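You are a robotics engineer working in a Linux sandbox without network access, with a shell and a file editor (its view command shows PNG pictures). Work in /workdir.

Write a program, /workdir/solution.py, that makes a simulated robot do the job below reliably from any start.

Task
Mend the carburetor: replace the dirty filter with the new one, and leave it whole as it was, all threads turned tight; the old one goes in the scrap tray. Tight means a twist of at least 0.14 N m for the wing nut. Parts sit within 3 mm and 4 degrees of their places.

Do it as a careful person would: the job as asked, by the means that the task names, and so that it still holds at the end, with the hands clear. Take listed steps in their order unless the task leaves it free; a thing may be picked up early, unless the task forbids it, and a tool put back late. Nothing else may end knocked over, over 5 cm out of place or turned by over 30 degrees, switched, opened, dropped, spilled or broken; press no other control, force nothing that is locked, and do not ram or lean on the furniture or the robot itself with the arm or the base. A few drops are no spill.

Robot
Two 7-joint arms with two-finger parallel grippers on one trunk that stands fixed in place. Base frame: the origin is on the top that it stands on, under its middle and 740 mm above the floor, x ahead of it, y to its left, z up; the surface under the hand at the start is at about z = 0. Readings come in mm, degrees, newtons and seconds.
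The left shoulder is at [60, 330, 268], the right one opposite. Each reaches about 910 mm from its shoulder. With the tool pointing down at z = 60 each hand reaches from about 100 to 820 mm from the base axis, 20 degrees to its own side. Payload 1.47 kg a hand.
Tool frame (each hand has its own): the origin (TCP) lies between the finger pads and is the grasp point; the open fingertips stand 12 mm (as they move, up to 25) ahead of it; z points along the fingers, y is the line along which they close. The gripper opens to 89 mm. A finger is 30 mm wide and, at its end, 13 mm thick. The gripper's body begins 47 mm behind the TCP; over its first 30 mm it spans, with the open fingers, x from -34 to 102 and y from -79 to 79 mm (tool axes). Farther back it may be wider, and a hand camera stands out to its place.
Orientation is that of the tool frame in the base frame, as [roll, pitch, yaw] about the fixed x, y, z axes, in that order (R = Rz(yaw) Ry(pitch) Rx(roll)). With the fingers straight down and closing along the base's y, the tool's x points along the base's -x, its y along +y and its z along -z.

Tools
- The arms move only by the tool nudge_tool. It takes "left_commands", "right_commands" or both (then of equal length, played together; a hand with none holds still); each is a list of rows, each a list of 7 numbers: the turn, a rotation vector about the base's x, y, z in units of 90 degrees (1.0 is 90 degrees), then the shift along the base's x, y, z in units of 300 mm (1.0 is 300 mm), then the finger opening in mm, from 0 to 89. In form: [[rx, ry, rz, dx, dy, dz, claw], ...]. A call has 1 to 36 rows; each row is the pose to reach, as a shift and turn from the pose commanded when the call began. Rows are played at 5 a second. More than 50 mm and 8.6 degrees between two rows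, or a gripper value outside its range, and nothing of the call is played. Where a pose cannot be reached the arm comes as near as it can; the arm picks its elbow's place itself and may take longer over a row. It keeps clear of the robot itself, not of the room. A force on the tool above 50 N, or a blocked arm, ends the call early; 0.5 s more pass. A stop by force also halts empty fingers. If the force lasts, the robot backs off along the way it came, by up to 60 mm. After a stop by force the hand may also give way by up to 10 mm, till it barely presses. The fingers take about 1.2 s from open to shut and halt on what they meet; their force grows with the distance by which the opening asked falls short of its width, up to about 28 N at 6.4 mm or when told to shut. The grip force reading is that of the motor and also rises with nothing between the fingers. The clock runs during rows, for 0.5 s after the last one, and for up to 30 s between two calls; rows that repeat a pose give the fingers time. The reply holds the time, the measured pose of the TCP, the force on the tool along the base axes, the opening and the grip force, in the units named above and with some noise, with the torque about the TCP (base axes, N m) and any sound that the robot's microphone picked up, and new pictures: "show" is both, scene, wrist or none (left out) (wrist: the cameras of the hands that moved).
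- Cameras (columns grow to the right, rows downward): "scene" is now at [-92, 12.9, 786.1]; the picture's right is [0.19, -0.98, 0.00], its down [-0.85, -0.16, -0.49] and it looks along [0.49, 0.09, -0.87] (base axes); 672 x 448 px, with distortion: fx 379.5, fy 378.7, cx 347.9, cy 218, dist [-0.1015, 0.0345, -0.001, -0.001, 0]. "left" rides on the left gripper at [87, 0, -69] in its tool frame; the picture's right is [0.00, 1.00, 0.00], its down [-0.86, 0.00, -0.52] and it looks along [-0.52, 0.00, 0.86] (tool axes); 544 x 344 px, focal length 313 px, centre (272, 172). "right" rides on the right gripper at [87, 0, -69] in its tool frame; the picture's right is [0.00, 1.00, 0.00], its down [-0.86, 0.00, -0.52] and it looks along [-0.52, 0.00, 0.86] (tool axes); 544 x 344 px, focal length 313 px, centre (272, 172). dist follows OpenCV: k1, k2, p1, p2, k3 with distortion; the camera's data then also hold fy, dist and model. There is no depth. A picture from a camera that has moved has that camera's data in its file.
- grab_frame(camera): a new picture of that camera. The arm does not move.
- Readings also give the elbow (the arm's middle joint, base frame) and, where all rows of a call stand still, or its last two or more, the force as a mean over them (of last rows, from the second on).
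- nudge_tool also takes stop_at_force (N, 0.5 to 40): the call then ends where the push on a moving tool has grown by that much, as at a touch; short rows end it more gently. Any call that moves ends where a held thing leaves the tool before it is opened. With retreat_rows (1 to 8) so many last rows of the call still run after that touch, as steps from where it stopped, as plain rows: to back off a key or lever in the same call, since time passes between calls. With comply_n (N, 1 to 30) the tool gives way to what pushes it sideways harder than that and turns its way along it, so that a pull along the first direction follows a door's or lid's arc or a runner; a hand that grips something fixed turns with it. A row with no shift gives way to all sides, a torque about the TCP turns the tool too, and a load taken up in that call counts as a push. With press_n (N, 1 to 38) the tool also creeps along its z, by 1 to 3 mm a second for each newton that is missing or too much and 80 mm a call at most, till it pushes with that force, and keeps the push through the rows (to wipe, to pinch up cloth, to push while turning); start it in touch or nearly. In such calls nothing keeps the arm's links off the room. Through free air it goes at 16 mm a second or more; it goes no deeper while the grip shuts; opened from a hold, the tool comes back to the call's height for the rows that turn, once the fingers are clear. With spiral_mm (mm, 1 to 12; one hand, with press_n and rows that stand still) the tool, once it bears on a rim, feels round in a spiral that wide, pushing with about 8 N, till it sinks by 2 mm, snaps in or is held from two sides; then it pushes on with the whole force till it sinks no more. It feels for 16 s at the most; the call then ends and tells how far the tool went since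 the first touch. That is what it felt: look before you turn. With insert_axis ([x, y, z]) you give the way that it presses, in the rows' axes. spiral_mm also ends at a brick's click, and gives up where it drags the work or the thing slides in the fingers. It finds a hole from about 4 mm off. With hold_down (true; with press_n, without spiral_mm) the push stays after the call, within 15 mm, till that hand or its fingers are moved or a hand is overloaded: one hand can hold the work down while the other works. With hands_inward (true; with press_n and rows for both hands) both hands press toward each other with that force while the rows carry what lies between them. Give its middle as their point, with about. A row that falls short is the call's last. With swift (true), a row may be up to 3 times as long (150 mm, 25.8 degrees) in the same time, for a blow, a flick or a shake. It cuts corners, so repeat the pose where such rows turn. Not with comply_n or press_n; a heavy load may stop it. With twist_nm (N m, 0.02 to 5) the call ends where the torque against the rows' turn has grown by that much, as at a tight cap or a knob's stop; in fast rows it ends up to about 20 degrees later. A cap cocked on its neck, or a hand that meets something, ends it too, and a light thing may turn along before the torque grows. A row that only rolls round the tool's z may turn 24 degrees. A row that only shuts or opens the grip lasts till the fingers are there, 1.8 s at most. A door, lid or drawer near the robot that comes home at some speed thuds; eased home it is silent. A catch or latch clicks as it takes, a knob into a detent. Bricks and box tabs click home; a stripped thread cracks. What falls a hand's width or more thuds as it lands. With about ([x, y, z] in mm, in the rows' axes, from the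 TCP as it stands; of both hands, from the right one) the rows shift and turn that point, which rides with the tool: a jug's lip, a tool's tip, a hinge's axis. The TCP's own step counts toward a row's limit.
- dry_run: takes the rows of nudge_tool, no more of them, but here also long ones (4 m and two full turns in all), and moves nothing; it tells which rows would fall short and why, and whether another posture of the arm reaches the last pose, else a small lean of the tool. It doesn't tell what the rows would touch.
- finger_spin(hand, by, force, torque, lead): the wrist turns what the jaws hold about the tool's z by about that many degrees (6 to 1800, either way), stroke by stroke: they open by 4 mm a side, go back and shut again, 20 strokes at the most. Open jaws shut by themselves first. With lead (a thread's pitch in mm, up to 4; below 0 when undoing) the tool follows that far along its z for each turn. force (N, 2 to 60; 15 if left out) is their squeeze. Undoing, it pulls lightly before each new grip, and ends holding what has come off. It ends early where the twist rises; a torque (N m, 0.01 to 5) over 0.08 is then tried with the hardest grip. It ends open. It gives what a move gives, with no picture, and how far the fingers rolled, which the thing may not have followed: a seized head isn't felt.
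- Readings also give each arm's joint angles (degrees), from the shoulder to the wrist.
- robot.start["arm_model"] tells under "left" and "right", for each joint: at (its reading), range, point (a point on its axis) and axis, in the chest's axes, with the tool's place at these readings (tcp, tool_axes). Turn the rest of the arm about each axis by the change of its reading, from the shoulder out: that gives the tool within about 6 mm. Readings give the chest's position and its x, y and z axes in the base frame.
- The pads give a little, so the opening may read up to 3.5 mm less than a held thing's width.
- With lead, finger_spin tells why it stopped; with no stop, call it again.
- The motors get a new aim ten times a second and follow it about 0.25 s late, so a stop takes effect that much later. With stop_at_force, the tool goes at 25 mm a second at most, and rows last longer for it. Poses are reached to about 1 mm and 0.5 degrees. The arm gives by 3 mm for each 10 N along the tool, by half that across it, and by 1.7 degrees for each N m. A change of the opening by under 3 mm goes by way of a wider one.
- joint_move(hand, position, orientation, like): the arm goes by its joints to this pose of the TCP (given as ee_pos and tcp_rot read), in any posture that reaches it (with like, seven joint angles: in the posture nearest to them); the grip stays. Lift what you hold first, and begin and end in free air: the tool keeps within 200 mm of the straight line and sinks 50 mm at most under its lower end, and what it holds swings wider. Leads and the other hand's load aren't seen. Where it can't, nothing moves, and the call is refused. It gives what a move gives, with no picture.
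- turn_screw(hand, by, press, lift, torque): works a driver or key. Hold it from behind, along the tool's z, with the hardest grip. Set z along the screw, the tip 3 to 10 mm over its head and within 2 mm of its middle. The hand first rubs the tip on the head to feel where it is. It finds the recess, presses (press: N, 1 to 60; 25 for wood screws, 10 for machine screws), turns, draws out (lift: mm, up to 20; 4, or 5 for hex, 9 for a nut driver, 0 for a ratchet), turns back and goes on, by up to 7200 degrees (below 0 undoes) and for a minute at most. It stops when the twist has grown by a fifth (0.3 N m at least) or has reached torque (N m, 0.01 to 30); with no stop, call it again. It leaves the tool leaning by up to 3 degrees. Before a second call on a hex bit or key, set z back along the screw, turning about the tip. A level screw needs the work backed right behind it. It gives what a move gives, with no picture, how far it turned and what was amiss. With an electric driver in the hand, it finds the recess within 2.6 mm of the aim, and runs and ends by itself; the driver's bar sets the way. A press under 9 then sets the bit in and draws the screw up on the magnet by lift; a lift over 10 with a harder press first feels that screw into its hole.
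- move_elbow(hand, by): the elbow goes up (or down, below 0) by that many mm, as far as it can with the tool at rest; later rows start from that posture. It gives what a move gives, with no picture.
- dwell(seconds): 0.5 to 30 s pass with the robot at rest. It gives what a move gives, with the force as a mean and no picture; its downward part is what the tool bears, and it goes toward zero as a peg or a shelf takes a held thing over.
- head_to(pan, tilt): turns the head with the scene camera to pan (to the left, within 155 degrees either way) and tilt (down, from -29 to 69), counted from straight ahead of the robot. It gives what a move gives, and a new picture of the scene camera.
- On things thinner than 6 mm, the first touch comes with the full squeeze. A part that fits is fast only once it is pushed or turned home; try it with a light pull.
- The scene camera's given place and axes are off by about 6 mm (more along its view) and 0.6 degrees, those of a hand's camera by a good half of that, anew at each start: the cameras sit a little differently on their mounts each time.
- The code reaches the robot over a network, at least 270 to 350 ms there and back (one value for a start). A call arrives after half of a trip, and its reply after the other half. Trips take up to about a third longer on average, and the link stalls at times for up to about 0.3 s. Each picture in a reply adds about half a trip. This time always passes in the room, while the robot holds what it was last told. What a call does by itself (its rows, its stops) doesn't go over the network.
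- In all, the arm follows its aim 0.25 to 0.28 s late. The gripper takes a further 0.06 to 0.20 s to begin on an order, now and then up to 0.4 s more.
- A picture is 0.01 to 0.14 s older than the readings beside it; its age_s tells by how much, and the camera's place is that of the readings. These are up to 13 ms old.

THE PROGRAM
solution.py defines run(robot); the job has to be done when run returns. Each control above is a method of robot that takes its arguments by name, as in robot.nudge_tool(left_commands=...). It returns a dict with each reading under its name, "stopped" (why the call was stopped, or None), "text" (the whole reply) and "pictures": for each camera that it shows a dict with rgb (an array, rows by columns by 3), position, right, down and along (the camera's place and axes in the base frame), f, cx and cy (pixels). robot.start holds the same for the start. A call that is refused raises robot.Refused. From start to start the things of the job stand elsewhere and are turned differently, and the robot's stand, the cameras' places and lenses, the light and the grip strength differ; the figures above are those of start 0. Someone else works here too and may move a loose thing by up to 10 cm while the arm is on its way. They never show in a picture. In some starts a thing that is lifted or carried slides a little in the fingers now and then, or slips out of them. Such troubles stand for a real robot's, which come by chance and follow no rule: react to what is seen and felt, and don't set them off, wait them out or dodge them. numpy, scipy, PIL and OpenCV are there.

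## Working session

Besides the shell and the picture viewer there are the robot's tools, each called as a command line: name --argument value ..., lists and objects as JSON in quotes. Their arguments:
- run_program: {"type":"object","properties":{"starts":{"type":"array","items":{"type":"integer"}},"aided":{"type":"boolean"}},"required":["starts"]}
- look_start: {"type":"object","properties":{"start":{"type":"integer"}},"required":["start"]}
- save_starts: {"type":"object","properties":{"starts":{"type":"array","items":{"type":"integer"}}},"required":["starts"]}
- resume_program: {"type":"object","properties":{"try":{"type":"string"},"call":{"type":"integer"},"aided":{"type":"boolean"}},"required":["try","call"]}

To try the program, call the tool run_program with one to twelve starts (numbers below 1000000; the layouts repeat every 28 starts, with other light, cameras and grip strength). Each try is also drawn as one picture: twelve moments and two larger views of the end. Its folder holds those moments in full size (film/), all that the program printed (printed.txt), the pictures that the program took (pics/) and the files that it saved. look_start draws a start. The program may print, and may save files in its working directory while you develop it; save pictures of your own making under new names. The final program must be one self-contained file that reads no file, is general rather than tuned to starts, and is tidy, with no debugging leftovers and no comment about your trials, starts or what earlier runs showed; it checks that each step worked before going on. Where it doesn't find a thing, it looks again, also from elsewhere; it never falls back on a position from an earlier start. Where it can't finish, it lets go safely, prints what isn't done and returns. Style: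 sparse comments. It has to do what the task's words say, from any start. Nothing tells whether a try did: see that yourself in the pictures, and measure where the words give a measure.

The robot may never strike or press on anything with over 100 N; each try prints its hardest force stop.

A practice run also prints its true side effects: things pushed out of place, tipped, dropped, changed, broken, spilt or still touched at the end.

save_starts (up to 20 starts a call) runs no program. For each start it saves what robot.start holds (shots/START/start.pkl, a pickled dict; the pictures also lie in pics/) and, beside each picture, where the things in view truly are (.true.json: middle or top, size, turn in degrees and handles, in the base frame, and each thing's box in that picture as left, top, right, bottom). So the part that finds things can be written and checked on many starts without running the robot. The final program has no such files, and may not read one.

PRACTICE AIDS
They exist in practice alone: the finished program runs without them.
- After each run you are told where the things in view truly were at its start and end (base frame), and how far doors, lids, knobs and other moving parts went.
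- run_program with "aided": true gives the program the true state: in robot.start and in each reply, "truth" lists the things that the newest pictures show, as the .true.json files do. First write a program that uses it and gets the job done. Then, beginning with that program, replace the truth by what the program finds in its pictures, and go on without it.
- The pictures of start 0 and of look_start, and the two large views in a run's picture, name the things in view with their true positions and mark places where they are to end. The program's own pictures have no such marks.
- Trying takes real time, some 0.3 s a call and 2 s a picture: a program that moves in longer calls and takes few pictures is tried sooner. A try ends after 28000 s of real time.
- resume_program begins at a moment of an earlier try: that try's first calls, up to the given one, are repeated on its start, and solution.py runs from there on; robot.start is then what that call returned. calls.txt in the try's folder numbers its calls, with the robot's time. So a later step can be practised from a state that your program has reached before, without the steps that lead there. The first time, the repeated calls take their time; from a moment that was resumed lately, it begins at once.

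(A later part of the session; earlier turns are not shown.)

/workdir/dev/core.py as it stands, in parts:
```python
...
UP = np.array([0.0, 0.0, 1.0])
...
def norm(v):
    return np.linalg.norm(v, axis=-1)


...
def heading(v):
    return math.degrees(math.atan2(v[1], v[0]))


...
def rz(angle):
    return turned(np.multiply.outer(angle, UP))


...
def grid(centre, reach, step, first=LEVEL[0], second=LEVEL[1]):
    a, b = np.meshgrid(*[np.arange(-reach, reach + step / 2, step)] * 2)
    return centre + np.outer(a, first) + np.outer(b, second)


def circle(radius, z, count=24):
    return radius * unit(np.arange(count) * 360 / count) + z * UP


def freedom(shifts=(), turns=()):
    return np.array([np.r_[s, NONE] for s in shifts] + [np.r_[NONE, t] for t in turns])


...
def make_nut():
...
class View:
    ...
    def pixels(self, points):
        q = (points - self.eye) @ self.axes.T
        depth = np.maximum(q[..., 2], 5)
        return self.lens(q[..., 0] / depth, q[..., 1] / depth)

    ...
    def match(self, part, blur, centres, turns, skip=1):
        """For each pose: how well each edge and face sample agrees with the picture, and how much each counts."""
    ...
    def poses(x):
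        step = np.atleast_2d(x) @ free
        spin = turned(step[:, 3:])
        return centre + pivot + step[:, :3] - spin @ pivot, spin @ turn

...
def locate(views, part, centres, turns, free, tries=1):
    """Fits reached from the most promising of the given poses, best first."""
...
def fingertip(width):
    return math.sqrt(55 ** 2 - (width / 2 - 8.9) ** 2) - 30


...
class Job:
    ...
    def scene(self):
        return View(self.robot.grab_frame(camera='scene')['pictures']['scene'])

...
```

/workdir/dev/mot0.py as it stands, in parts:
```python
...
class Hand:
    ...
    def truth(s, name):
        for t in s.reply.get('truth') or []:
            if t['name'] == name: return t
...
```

```bash
cd /workdir && top -bn1 | head -15; nproc; for d in runs/0{03,04,05,06,07,08,09,10,11,12,13,14,15}*; do echo $d $(stat -c %y $d/solution.py | cut -c12-19) $(stat -c %y $d/printed.txt | cut -c12-19) $(wc -l < $d/calls.txt) $(tail -1 $d/calls.txt | cut -c1-60); done; python - <<'E'
import time, numpy as np
t=time.time(); x=0
for i in range(5000000): x+=i
print(time.time()-t)
E
```

```text
top - 12:34:42 up  2:50,  0 users,  load average: 0.01, 0.02, 0.02
Tasks: 73 total, 1 running, 72 sleep, 0 d-sleep, 0 stopped, 0 zombie
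%Cpu(s):  0.0 us,  2.3 sy,  0.0 ni, 95.5 id,  2.3 wa,  0.0 hi,  0.0 si,  0.0 st 
MiB Mem :   3987.3 total,   3835.2 free,    231.4 used,     87.9 buff/cache     
MiB Swap:      0.0 total,      0.0 free,      0.0 used.   3755.8 avail Mem 

  PID USER      PR  NI    VIRT    RES    SHR S  %CPU  %MEM     TIME+ COMMAND
    1 root      10 -10   67168  12720   9632 S   0.0   0.3   0:56.99 process_a+
    2 root      20   0       0      0      0 S   0.0   0.0   0:00.00 kthreadd
    3 root      20   0       0      0      0 S   0.0   0.0   0:00.00 pool_work+
    4 root       0 -20       0      0      0 I   0.0   0.0   0:00.00 kworker/R+
    5 root       0 -20       0      0      0 I   0.0   0.0   0:00.00 kworker/R+
    6 root       0 -20       0      0      0 I   0.0   0.0   0:00.00 kworker/R+
    7 root       0 -20       0      0      0 I   0.0   0.0   0:00.00 kworker/R+
    8 root       0 -20       0      0      0 I   0.0   0.0   0:00.00 kworker/R+
2
runs/003*
runs/004_start1 09:53:38 09:54:11 20 20 24.6 s grab_frame
runs/005_start1 09:56:19 10:02:26 14 14 207.0 s grab_frame
runs/006_start1 10:03:49 10:05:05 49 49 78.6 s dwell
runs/007_start1 10:06:19 10:10:44 104 104 212.5 s grab_frame
runs/008_start1 10:13:14 10:18:06 138 138 256.0 s grab_frame
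runs/009_start1 10:20:17 10:22:45 165 165 308.0 s grab_frame
runs/010_start1 10:24:18 10:25:15 157 157 290.2 s head_to
runs/011_start1 10:27:05 10:31:19 193 193 375.4 s nudge_tool
runs/012_start1 10:32:24 10:41:16 288 288 569.0 s nudge_tool
runs/013_start0 10:45:48 10:45:57 3 3 5.5 s grab_frame
runs/013_start2 10:45:46 10:45:59 3 3 8.1 s grab_frame
runs/014_start0 10:47:06 10:54:46 176 176 333.1 s nudge_tool
runs/014_start2 10:47:04 10:58:39 239 239 505.4 s joint_move
runs/015_start1 11:12:55 11:16:33 207 207 382.3 s nudge_tool
1.484790563583374stat: cannot statx 'runs/003*/solution.py': No such file or directory
stat: cannot statx 'runs/003*/printed.txt': No such file or directory
bash: runs/003*/calls.txt: No such file or directory
tail: cannot open 'runs/003*/calls.txt' for reading: No such file or directory
```

```bash
cd /workdir && cat > dev/ov.py <<'E'
"""helpers: load a dumped picture as core.View and draw a part on it"""
import sys, pickle, numpy as np, cv2, math
sys.path.insert(0, '/workdir/dev')
import core
from core import *
np.set_printoptions(precision=1, suppress=True, linewidth=200)
NAMES = {'lid': 'air cleaner top', 'scrap tray': 'air scrap'}
def load(path, mount=None):
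    d = pickle.load(open(path, 'rb'))
    hidden = []
    if d['cam'] != 'scene':
        tip, y = fingertip(d['width']), d['width'] / 2
        outline = (-1, 1.5), (9, 1.5), (16, -18), (30, -40), (-1, -45)
        hidden = [np.array([(x, s * (y + dy), tip + dz) for x in (-16, 16) for dy, dz in outline]) @ d['R'].T + d['p'] for s in (-1, 1)]
    v = View(d, d.get('mount', np.zeros(6)) if mount is None else mount, hidden)
    v.d = d
    v.truth = {t['name']: t for t in d.get('truth') or []}
    return v
def draw(v, part, poses, half=None, scale=5):
    c = np.array(v.pixels(poses[0][0] + poses[0][1][:, 2] * part.height / 2))
    half = half or int(part.radius * 1.5 * v.focal[0] / norm(poses[0][0] - v.eye))
    M = np.array([[scale, 0, scale * (half - c[0])], [0, scale, scale * (half - c[1])]], float)
    img = cv2.warpAffine(np.ascontiguousarray(v.picture['rgb'][..., ::-1]), M, (2 * half * scale,) * 2, flags=cv2.INTER_CUBIC)
    for (pos, turn), col in zip(poses, [(0, 0, 255), (0, 255, 255), (255, 0, 0)]):
        e, w, _, _ = v.match(part, 0.7, pos[None], turn[None])
        x, y = v.pixels(pos + part.edges[:, :3] @ turn.T)
        for a, b, ww in zip(x, y, w[0]):
            if ww > 0.2: cv2.circle(img, (int(round((a - c[0] + half) * scale)), int(round((b - c[1] + half) * scale))), 1, col, -1)
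    return img
def tile(imgs, cols, size=420, out='/workdir/dev/v.png'):
    imgs = [cv2.resize(i, (size, size * i.shape[0] // i.shape[1]), interpolation=cv2.INTER_AREA) for i in imgs]
    while len(imgs) % cols: imgs.append(0 * imgs[0])
    cv2.imwrite(out, np.vstack([np.hstack(imgs[i:i + cols]) for i in range(0, len(imgs), cols)]))
E
cat > dev/t9.py <<'E'
from ov import *
nut = make_nut(); ims = []
for n in (6, 37, 38, 39, 40, 36):
    v = load(f'/workdir/runs/018_start1/{n:03d}_right.pkl')
    t = v.truth['wing nut']; pos = np.array(t['centre']) - 9.5 * UP; turn = rz(t['yaw'])
    x, y, z = v.d['R'].T
    f = locate([v], nut, grid(pos, 10, 1.5, x, z), turn, freedom([1.5 * x, y, 1.5 * z], [6 * y, 6 * z]), 3)[0]
    ray = (pos + 9 * UP - v.eye); ray /= norm(ray)
    out = []
    for d in np.arange(-8, 9, 2):
        e1 = np.cross(ray, y); g = locate([v], nut, pos + d * ray, turn, freedom([e1, y], [3 * y, 3 * z]))[0]
        out.append(round(g.score * 100, 1))
    print(n, f.pos - pos, heading(f.turn[:, 0]) - t['yaw'], round(f.score, 3), round(f.edges, 2), np.array(out))
    ims.append(draw(v, nut, [(pos, turn), (f.pos, f.turn)], scale=6))
tile(ims, 3, 500)
E
cd dev && python t9.py
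```

```text
6 [-0.4 -2.  -1.9] -0.1041822019454628 0.147 0.72 [13.6 13.9 14.1 14.4 14.6 14.6 14.7 14.6 14.5]
37 [ 2.1 -0.5 -3.1] -0.1641414977814568 0.159 0.82 [14.2 14.3 14.6 14.9 15.3 15.8 15.9 15.7 15.3]
38 [ 2.7 -0.6 -3.5] -0.16250704627101875 0.143 0.71 [12.9 13.1 13.6 13.9 14.1 14.3 14.3 14.2 13.8]
39 [ 0.1  0.1 -2.3] 0.8197064240548713 0.159 0.77 [14.5 14.9 15.3 15.6 15.9 15.9 15.8 15.7 15.4]
40 [ 1.5 -0.6  1.4] -0.4706228640534391 0.174 0.75 [16.6 17.  17.2 17.4 17.2 16.8 16.3 15.8 15.2]
36 [-0.1 -1.1 -1.8] 0.8870175300645826 0.2 0.82 [18.6 19.  19.5 19.8 19.9 20.  19.9 19.7 19.3]
```

View /workdir/dev/v.png

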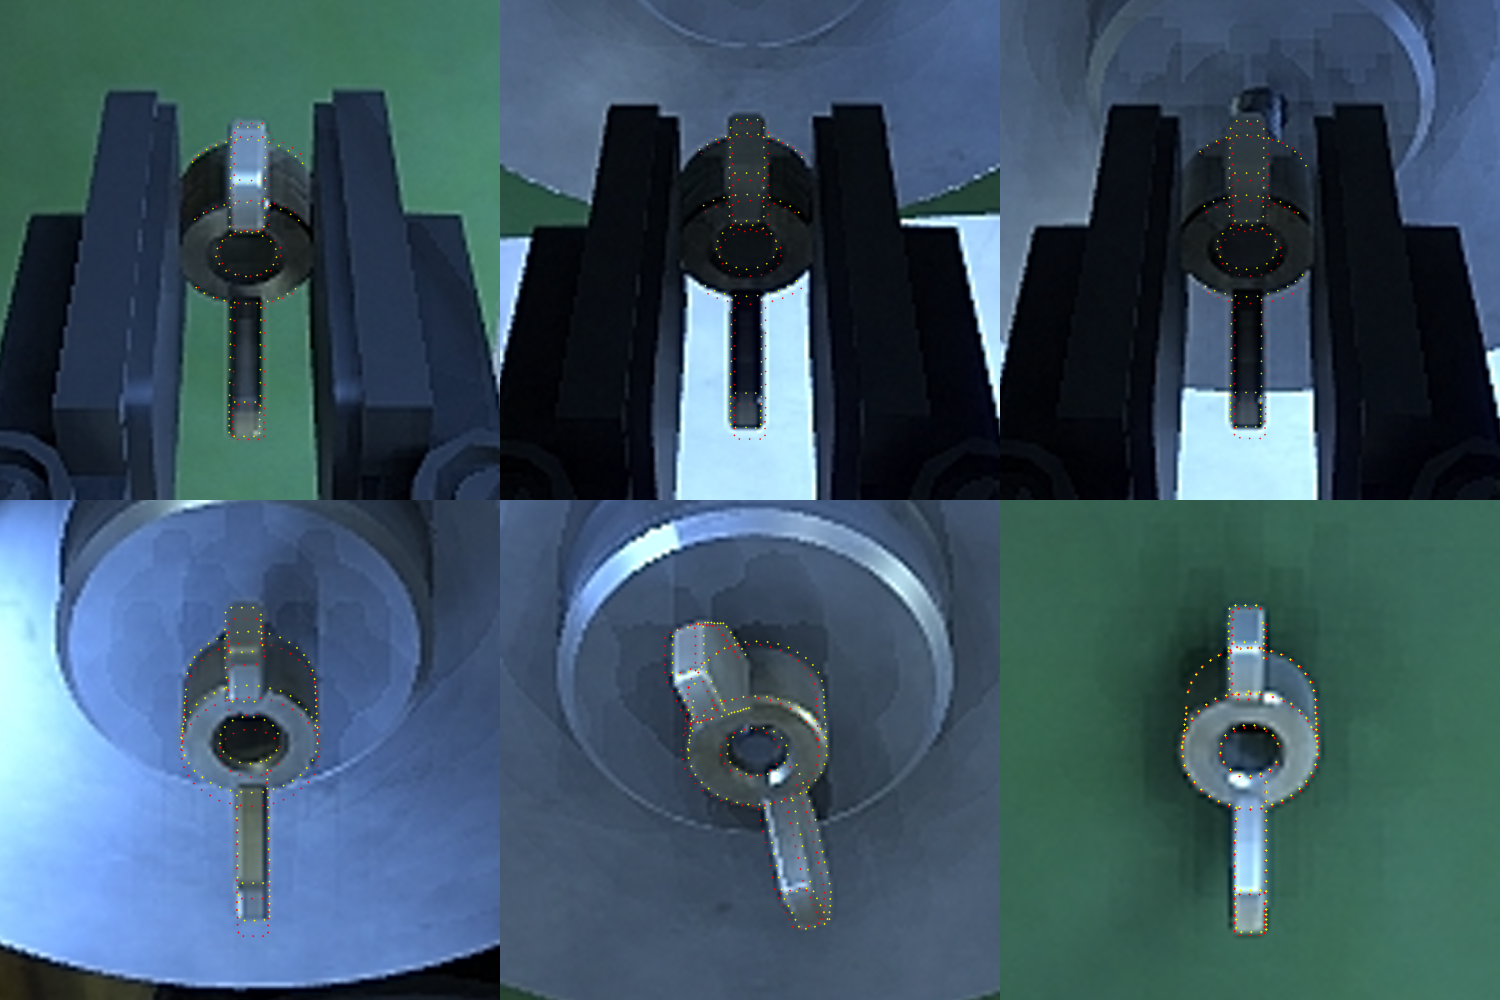

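```bash
cd /workdir && python - <<'E'
import json, glob, numpy as np, math, pickle
for s in range(28):
    t = json.load(open(glob.glob(f'shots/{s}/pics/*scene.true.json')[0]))
    t = t if isinstance(t, list) else t.get('things', t)
    d = {x['name']: x for x in t}
    p = np.array(d['new filter'].get('centre') or d['new filter'].get('middle'))
    c = d['air cleaner top'].get('centre')
    print(s, p, 'cy', c[1], 'r %.0f hd %.0f' % (np.hypot(p[0]-60, p[1]+330), math.degrees(math.atan2(p[1]+330, p[0]-60))), 'to carb %.0f' % np.hypot(p[0]-300, p[1]-c[1]))
st = pickle.load(open('shots/1/start.pkl','rb'))
print(json.dumps(st['arm_model']['right']))
E
grep -h ELBOW runs/*/printed.txt | sort | uniq | head -20
```

```text
0 [353. -87.  25.] cy 80.0 r 381 hd 40 to carb 175
1 [ 249. -228.   25.] cy 30.0 r 215 hd 28 to carb 263
2 [ 201. -141.   25.] cy 130.0 r 236 hd 53 to carb 289
3 [ 292. -227.   25.] cy 30.0 r 254 hd 24 to carb 257
4 [ 285. -148.   25.] cy 30.0 r 289 hd 39 to carb 179
5 [ 282. -168.   25.] cy 30.0 r 275 hd 36 to carb 199
6 [ 216. -120.   25.] cy 130.0 r 262 hd 53 to carb 264
7 [ 208. -161.   25.] cy 130.0 r 225 hd 49 to carb 305
8 [ 302. -143.   25.] cy 80.0 r 306 hd 38 to carb 223
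9 [ 180. -174.   25.] cy 130.0 r 197 hd 52 to carb 327
10 [ 351. -178.   25.] cy 30.0 r 328 hd 28 to carb 214
11 [ 307. -162.   25.] cy 80.0 r 299 hd 34 to carb 242
12 [ 323. -172.   25.] cy 30.0 r 307 hd 31 to carb 203
13 [ 329. -165.   25.] cy 30.0 r 316 hd 32 to carb 197
14 [ 238. -242.   25.] cy 30.0 r 199 hd 26 to carb 279
15 [ 309. -193.   25.] cy 30.0 r 284 hd 29 to carb 223
16 [ 368. -196.   25.] cy 30.0 r 336 hd 24 to carb 236
17 [ 354. -144.   25.] cy 30.0 r 348 hd 32 to carb 182
18 [ 325. -187.   25.] cy 80.0 r 301 hd 28 to carb 268
19 [ 334. -272.   25.] cy 30.0 r 280 hd 12 to carb 304
20 [ 209. -193.   25.] cy 30.0 r 202 hd 43 to carb 241
21 [ 296. -294.   25.] cy 30.0 r 239 hd 9 to carb 324
22 [ 167. -151.   25.] cy 130.0 r 209 hd 59 to carb 311
23 [ 326. -239.   25.] cy 30.0 r 281 hd 19 to carb 270
24 [ 310. -204.   25.] cy 30.0 r 280 hd 27 to carb 234
25 [ 370. -288.   25.] cy 30.0 r 313 hd 8 to carb 326
26 [ 133. -163.   25.] cy 30.0 r 182 hd 66 to carb 255
27 [ 392. -186.   25.] cy 80.0 r 362 hd 23 to carb 281
{"at": [34.04, -6.96, 3.38, 84.3, 0.42, 102.64, -142.5], "range": [[-175.0, 175.0], [-116.0, 118.0], [-175.0, 175.0], [-3.0, 181.0], [-175.0, 175.0], [-95.0, 178.0], [-175.0, 175.0]], "point": [[60.0, -330.0, 0.0], [60.0, -330.0, 0.0], [30.6, -349.9, 290.9], [72.0, -318.2, 297.2], [323.4, -124.7, 447.8], [323.4, -124.7, 447.8], [383.7, -78.4, 350.8]], "axis": [[0.0, 0.0, 1.0], [-0.5597, 0.8287, 0.0], [-0.1004, -0.0678, 0.9926], [-0.6073, 0.7944, -0.0071], [0.7743, 0.5938, 0.2188], [-0.6086, 0.7935, 0.0], [0.0, 0.0, -1.0]], "slides": [false, false, false, false, false, false, false], "tcp": [383.7, -78.4, 201.0], "tool_axes": [[-1.0, 0.0001, 0.0], [0.0001, 1.0, 0.0], [0.0, 0.0, -1.0]]}
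  !! ELBOW [-131.4, -271.5, 489.9]
  !! ELBOW [-97.1, -340.5, 520.7]
  !! ELBOW [-98.2, -339.2, 521.5]
```

```bash
cd /workdir && grep -n -i -E "wall|block|elbow" runs/*/printed.txt | grep -v "!! ELBOW" | cut -c1-220 | head -20; grep -n -E "el -1[0-9][0-9]" runs/*/printed.txt | cut -c1-220 | head -20; sed -n '/pic 24 right/,+1p' runs/018_start1/printed.txt | cut -c1-100; grep -n "306.8" runs/018_start1/calls.txt
```

```text
runs/004_start1/printed.txt:12:left_elbow: [0.2, 518.4, 492.1]
runs/004_start1/printed.txt:20:right_elbow: [58.9, -315.8, 565.2]
runs/005_start1/printed.txt:13:{'stopped': 'it turns too hard, or the strokes slip, at about 0.32 N m', 't': 75.5, 'left_ee_pos': [328.9, 379.0, 450.3], 'left_tcp_rot': [-180.0, 0.0, 180.0], 'left_force': [-0.7, -0.1, 0.
runs/009_start1/printed.txt:16:l go [279.6, 377.3, 253.2]  -> [277.8, 378.7, 163.9] [179.3, 0.1, -179.6] w 38.2 0.1 F [-0.9, 0.3, -0.2] M [0.03, -0.02, 0.01] j7 -152.0 stop stopped in row 6 (left hand): the arm was block
runs/009_start1/printed.txt:20:     >> stopped in row 6 (left hand): the arm was blocked (upper arm on something outside); the commanded pose is now the measured one
runs/009_start1/printed.txt:47:l go [300.0, 161.5, 109.2]  -> [299.9, 160.8, 169.6] [-8.2, -79.4, 97.2] w 88.3 0.1 F [0.3, -0.2, -0.4] M [0.0, 0.01, 0.0] j7 -151.0 stop stopped in row 4 (left hand): the arm was blocked (
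runs/009_start1/printed.txt:51:     >> stopped in row 4 (left hand): the arm was blocked (hand on something outside); the commanded pose is now the measured one
runs/010_start1/printed.txt:9:left_elbow: [-123.2, 524.7, 399.6]
runs/010_start1/printed.txt:17:right_elbow: [-49.6, -401.9, 534.6]
runs/010_start1/printed.txt:25:stopped in row 5 (left hand): the arm was blocked (upper arm on something outside); the commanded pose is now the measured one
runs/014_start2/printed.txt:124:     >> stopped in row 1 (right hand): the arm was blocked (upper arm on something outside); the commanded pose is now the measured one
runs/014_start0/printed.txt:8:l go [300.0, 95.0, 230.0]  -> [300.3, 95.1, 230.1] a 270 w 88.6 F [-0.5, -0.4, 0.7] Mz 0.01 j7 99.9 el -109.2 t 18.1 
runs/014_start2/printed.txt:7:l go [311.5, 139.6, 300.0]  -> [311.6, 139.6, 299.8] a 220 w 88.9 F [0.2, -0.1, -1.0] Mz -0.02 j7 49.0 el -104.3 t 18.4 
runs/014_start2/printed.txt:8:l go [300.0, 145.0, 230.0]  -> [300.4, 145.8, 229.8] a 270 w 88.9 F [0.2, -0.5, 0.0] Mz 0.01 j7 89.2 el -124.3 t 21.4 
runs/014_start2/printed.txt:120:r go [352.5, 174.0, 250.0]  -> [253.8, -97.0, 248.7] a -50 w 21.8 F [2.2, -0.9, -1.1] Mz 0.01 j7 -108.4 el -129.0 t 279.4 HELD new f [0.4, -69.5, 20.6] yaw 84 tilt 1
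runs/018_start1/printed.txt:196:  . r nudge 14  [285.3, -174.2, 258.9] a-120 l0 w 80.0 F [-0.7 -1.   0.3] Mz 0.0 j3 32 j7 -51 el -131 t 306.8
  pic 24 right
  search new filter [ 248.6 -228.2    0. ] t0 e1.00 c0.92 s1.00 sc0.39 | [ 248.6 -228.1    0. ] t0 e
148:148 306.8 s nudge_tool
```

```bash
cd /workdir && sed -n 112,126p runs/014_start2/printed.txt | cut -c1-220; sed -n 14,20p runs/009_start1/printed.txt | cut -c1-260; sed -n 1,25p runs/010_start1/printed.txt | cut -c1-160
```

```text
l home -> [419.8, 329.7, 380.3] a 70 w 88.3 F [0.5, -0.9, -0.5] Mz -0.01 j7 -106.8 el 1.1 t 262.0 
[10.4, -22.2, -8.0, 113.5, -3.0, 88.5, -106.8]
r go [253.5, -97.0, 250.0]  -> [252.8, -96.7, 250.1] a -50 w 60.0 F [-0.7, 0.2, 0.1] Mz 0.0 j7 -90.5 el -68.3 t 264.9 
r go [253.5, -97.0, 160.0]  -> [252.4, -97.6, 159.9] a -50 w 60.0 F [0.3, -0.1, 0.5] Mz -0.03 j7 -90.9 el -46.2 t 266.6 
r go [253.5, -97.0, 85.0]  -> [253.1, -96.9, 85.3] a -50 w 60.0 F [0.5, 0.8, -0.2] Mz 0.0 j7 -89.3 el 3.5 t 268.9 
r go [253.5, -97.0, 46.0] {'stop_at_force': 6} -> [254.0, -96.5, 45.4] a -50 w 60.0 F [-0.2, -0.3, 0.0] Mz -0.01 j7 -86.7 el 47.7 t 272.2 
r grip 0 -> [253.6, -96.6, 45.6] a -50 w 21.8 F [0.1, -0.0, 0.4] Mz 0.07 j7 -86.7 el 46.5 t 274.3 
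r go [253.5, -97.0, 250.0]  -> [253.9, -97.2, 249.3] a -50 w 21.8 F [0.7, -0.8, -0.7] Mz 0.0 j7 -91.2 el -68.8 t 277.1 HELD new f [0.9, -69.5, 21.1] yaw 84 tilt 0
r go [352.5, 174.0, 250.0]  -> [253.8, -97.0, 248.7] a -50 w 21.8 F [2.2, -0.9, -1.1] Mz 0.01 j7 -108.4 el -129.0 t 279.4 HELD new f [0.4, -69.5, 20.6] yaw 84 tilt 1
     >> the right upper arm leant on something, up to 59 N
     >> hardest press of base, trunk or arm so far: 59 N
     >> stops so far: 1
     >> stopped in row 1 (right hand): the arm was blocked (upper arm on something outside); the commanded pose is now the measured one
r go [352.5, 174.0, 160.0]  -> [387.8, 135.3, 159.9] a -47 w 33.2 F [7.6, -7.1, -1.2] Mz 0.63 j7 -99.0 el 57.8 t 283.3 HELD new f [-25.6, -61.9, 21.0] yaw 122 tilt 1
     >> the right upper arm leant on something, up to 28 N
     >> stopped in row 8 (left hand): the force on the tool changed by as much as was asked; the commanded pose now lies on the row's line, as far along as the tool got
l grip 38 -> [278.8, 377.5, 52.8] [180.0, 0.0, 179.9] w 38.2 0.1 F [-0.08, -0.24, 0.03] M [-0.01, -0.02, 0.0] j7 -146.7 stop None t 278.5
l go [279.6, 377.3, 253.2]  -> [277.8, 378.7, 163.9] [179.3, 0.1, -179.6] w 38.2 0.1 F [-0.9, 0.3, -0.2] M [0.03, -0.02, 0.01] j7 -152.0 stop stopped in row 6 (left hand): the arm was blocked (upper arm on something outside); the commanded pose is now the meas
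     >> the left upper arm leant on something, up to 51 N
     >> hardest press of base, trunk or arm so far: 50 N
     >> stops so far: 1
     >> stopped in row 6 (left hand): the arm was blocked (upper arm on something outside); the commanded pose is now the measured one
t: 279.9
left_ee_pos: [277.6, 380.0, 146.0]
left_tcp_rot: [179.4, 0.1, -179.7]
left_force: [-0.3, -0.2, 0.4]
left_moment: [-0.02, -0.01, -0.03]
left_gripper_width: 38.1
left_gripper_force: 0.0
left_joint angles: [38.1, -70.1, -48.3, 166.0, -46.1, 79.9, -152.1]
left_elbow: [-123.2, 524.7, 399.6]
right_ee_pos: [329.6, -250.3, 399.2]
right_tcp_rot: [179.9, 0.0, -179.9]
right_force: [-0.6, -0.5, -3.5]
right_moment: [-0.02, 0.01, -0.01]
right_gripper_width: 43.0
right_gripper_force: 27.9
right_joint angles: [30.1, -36.3, -8.5, 120.2, -5.0, 95.7, -157.3]
right_elbow: [-49.6, -401.9, 534.6]
left joints allow a turn about the tool's z of: [50.0, -360.0]
the left upper arm leant on something, up to 47 N
chest position: [-0.0, 0.1, 267.9]
chest axes: [[1.0, 0.0, 0.0], [0.0, 1.0, 0.0], [0.0, 0.0, 1.0]]
head pan, tilt: [-0.8, 61.9]
hardest press of base, trunk or arm so far: 46 N
stops so far: 1
stopped in row 5 (left hand): the arm was blocked (upper arm on something outside); the commanded pose is now the measured one
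```

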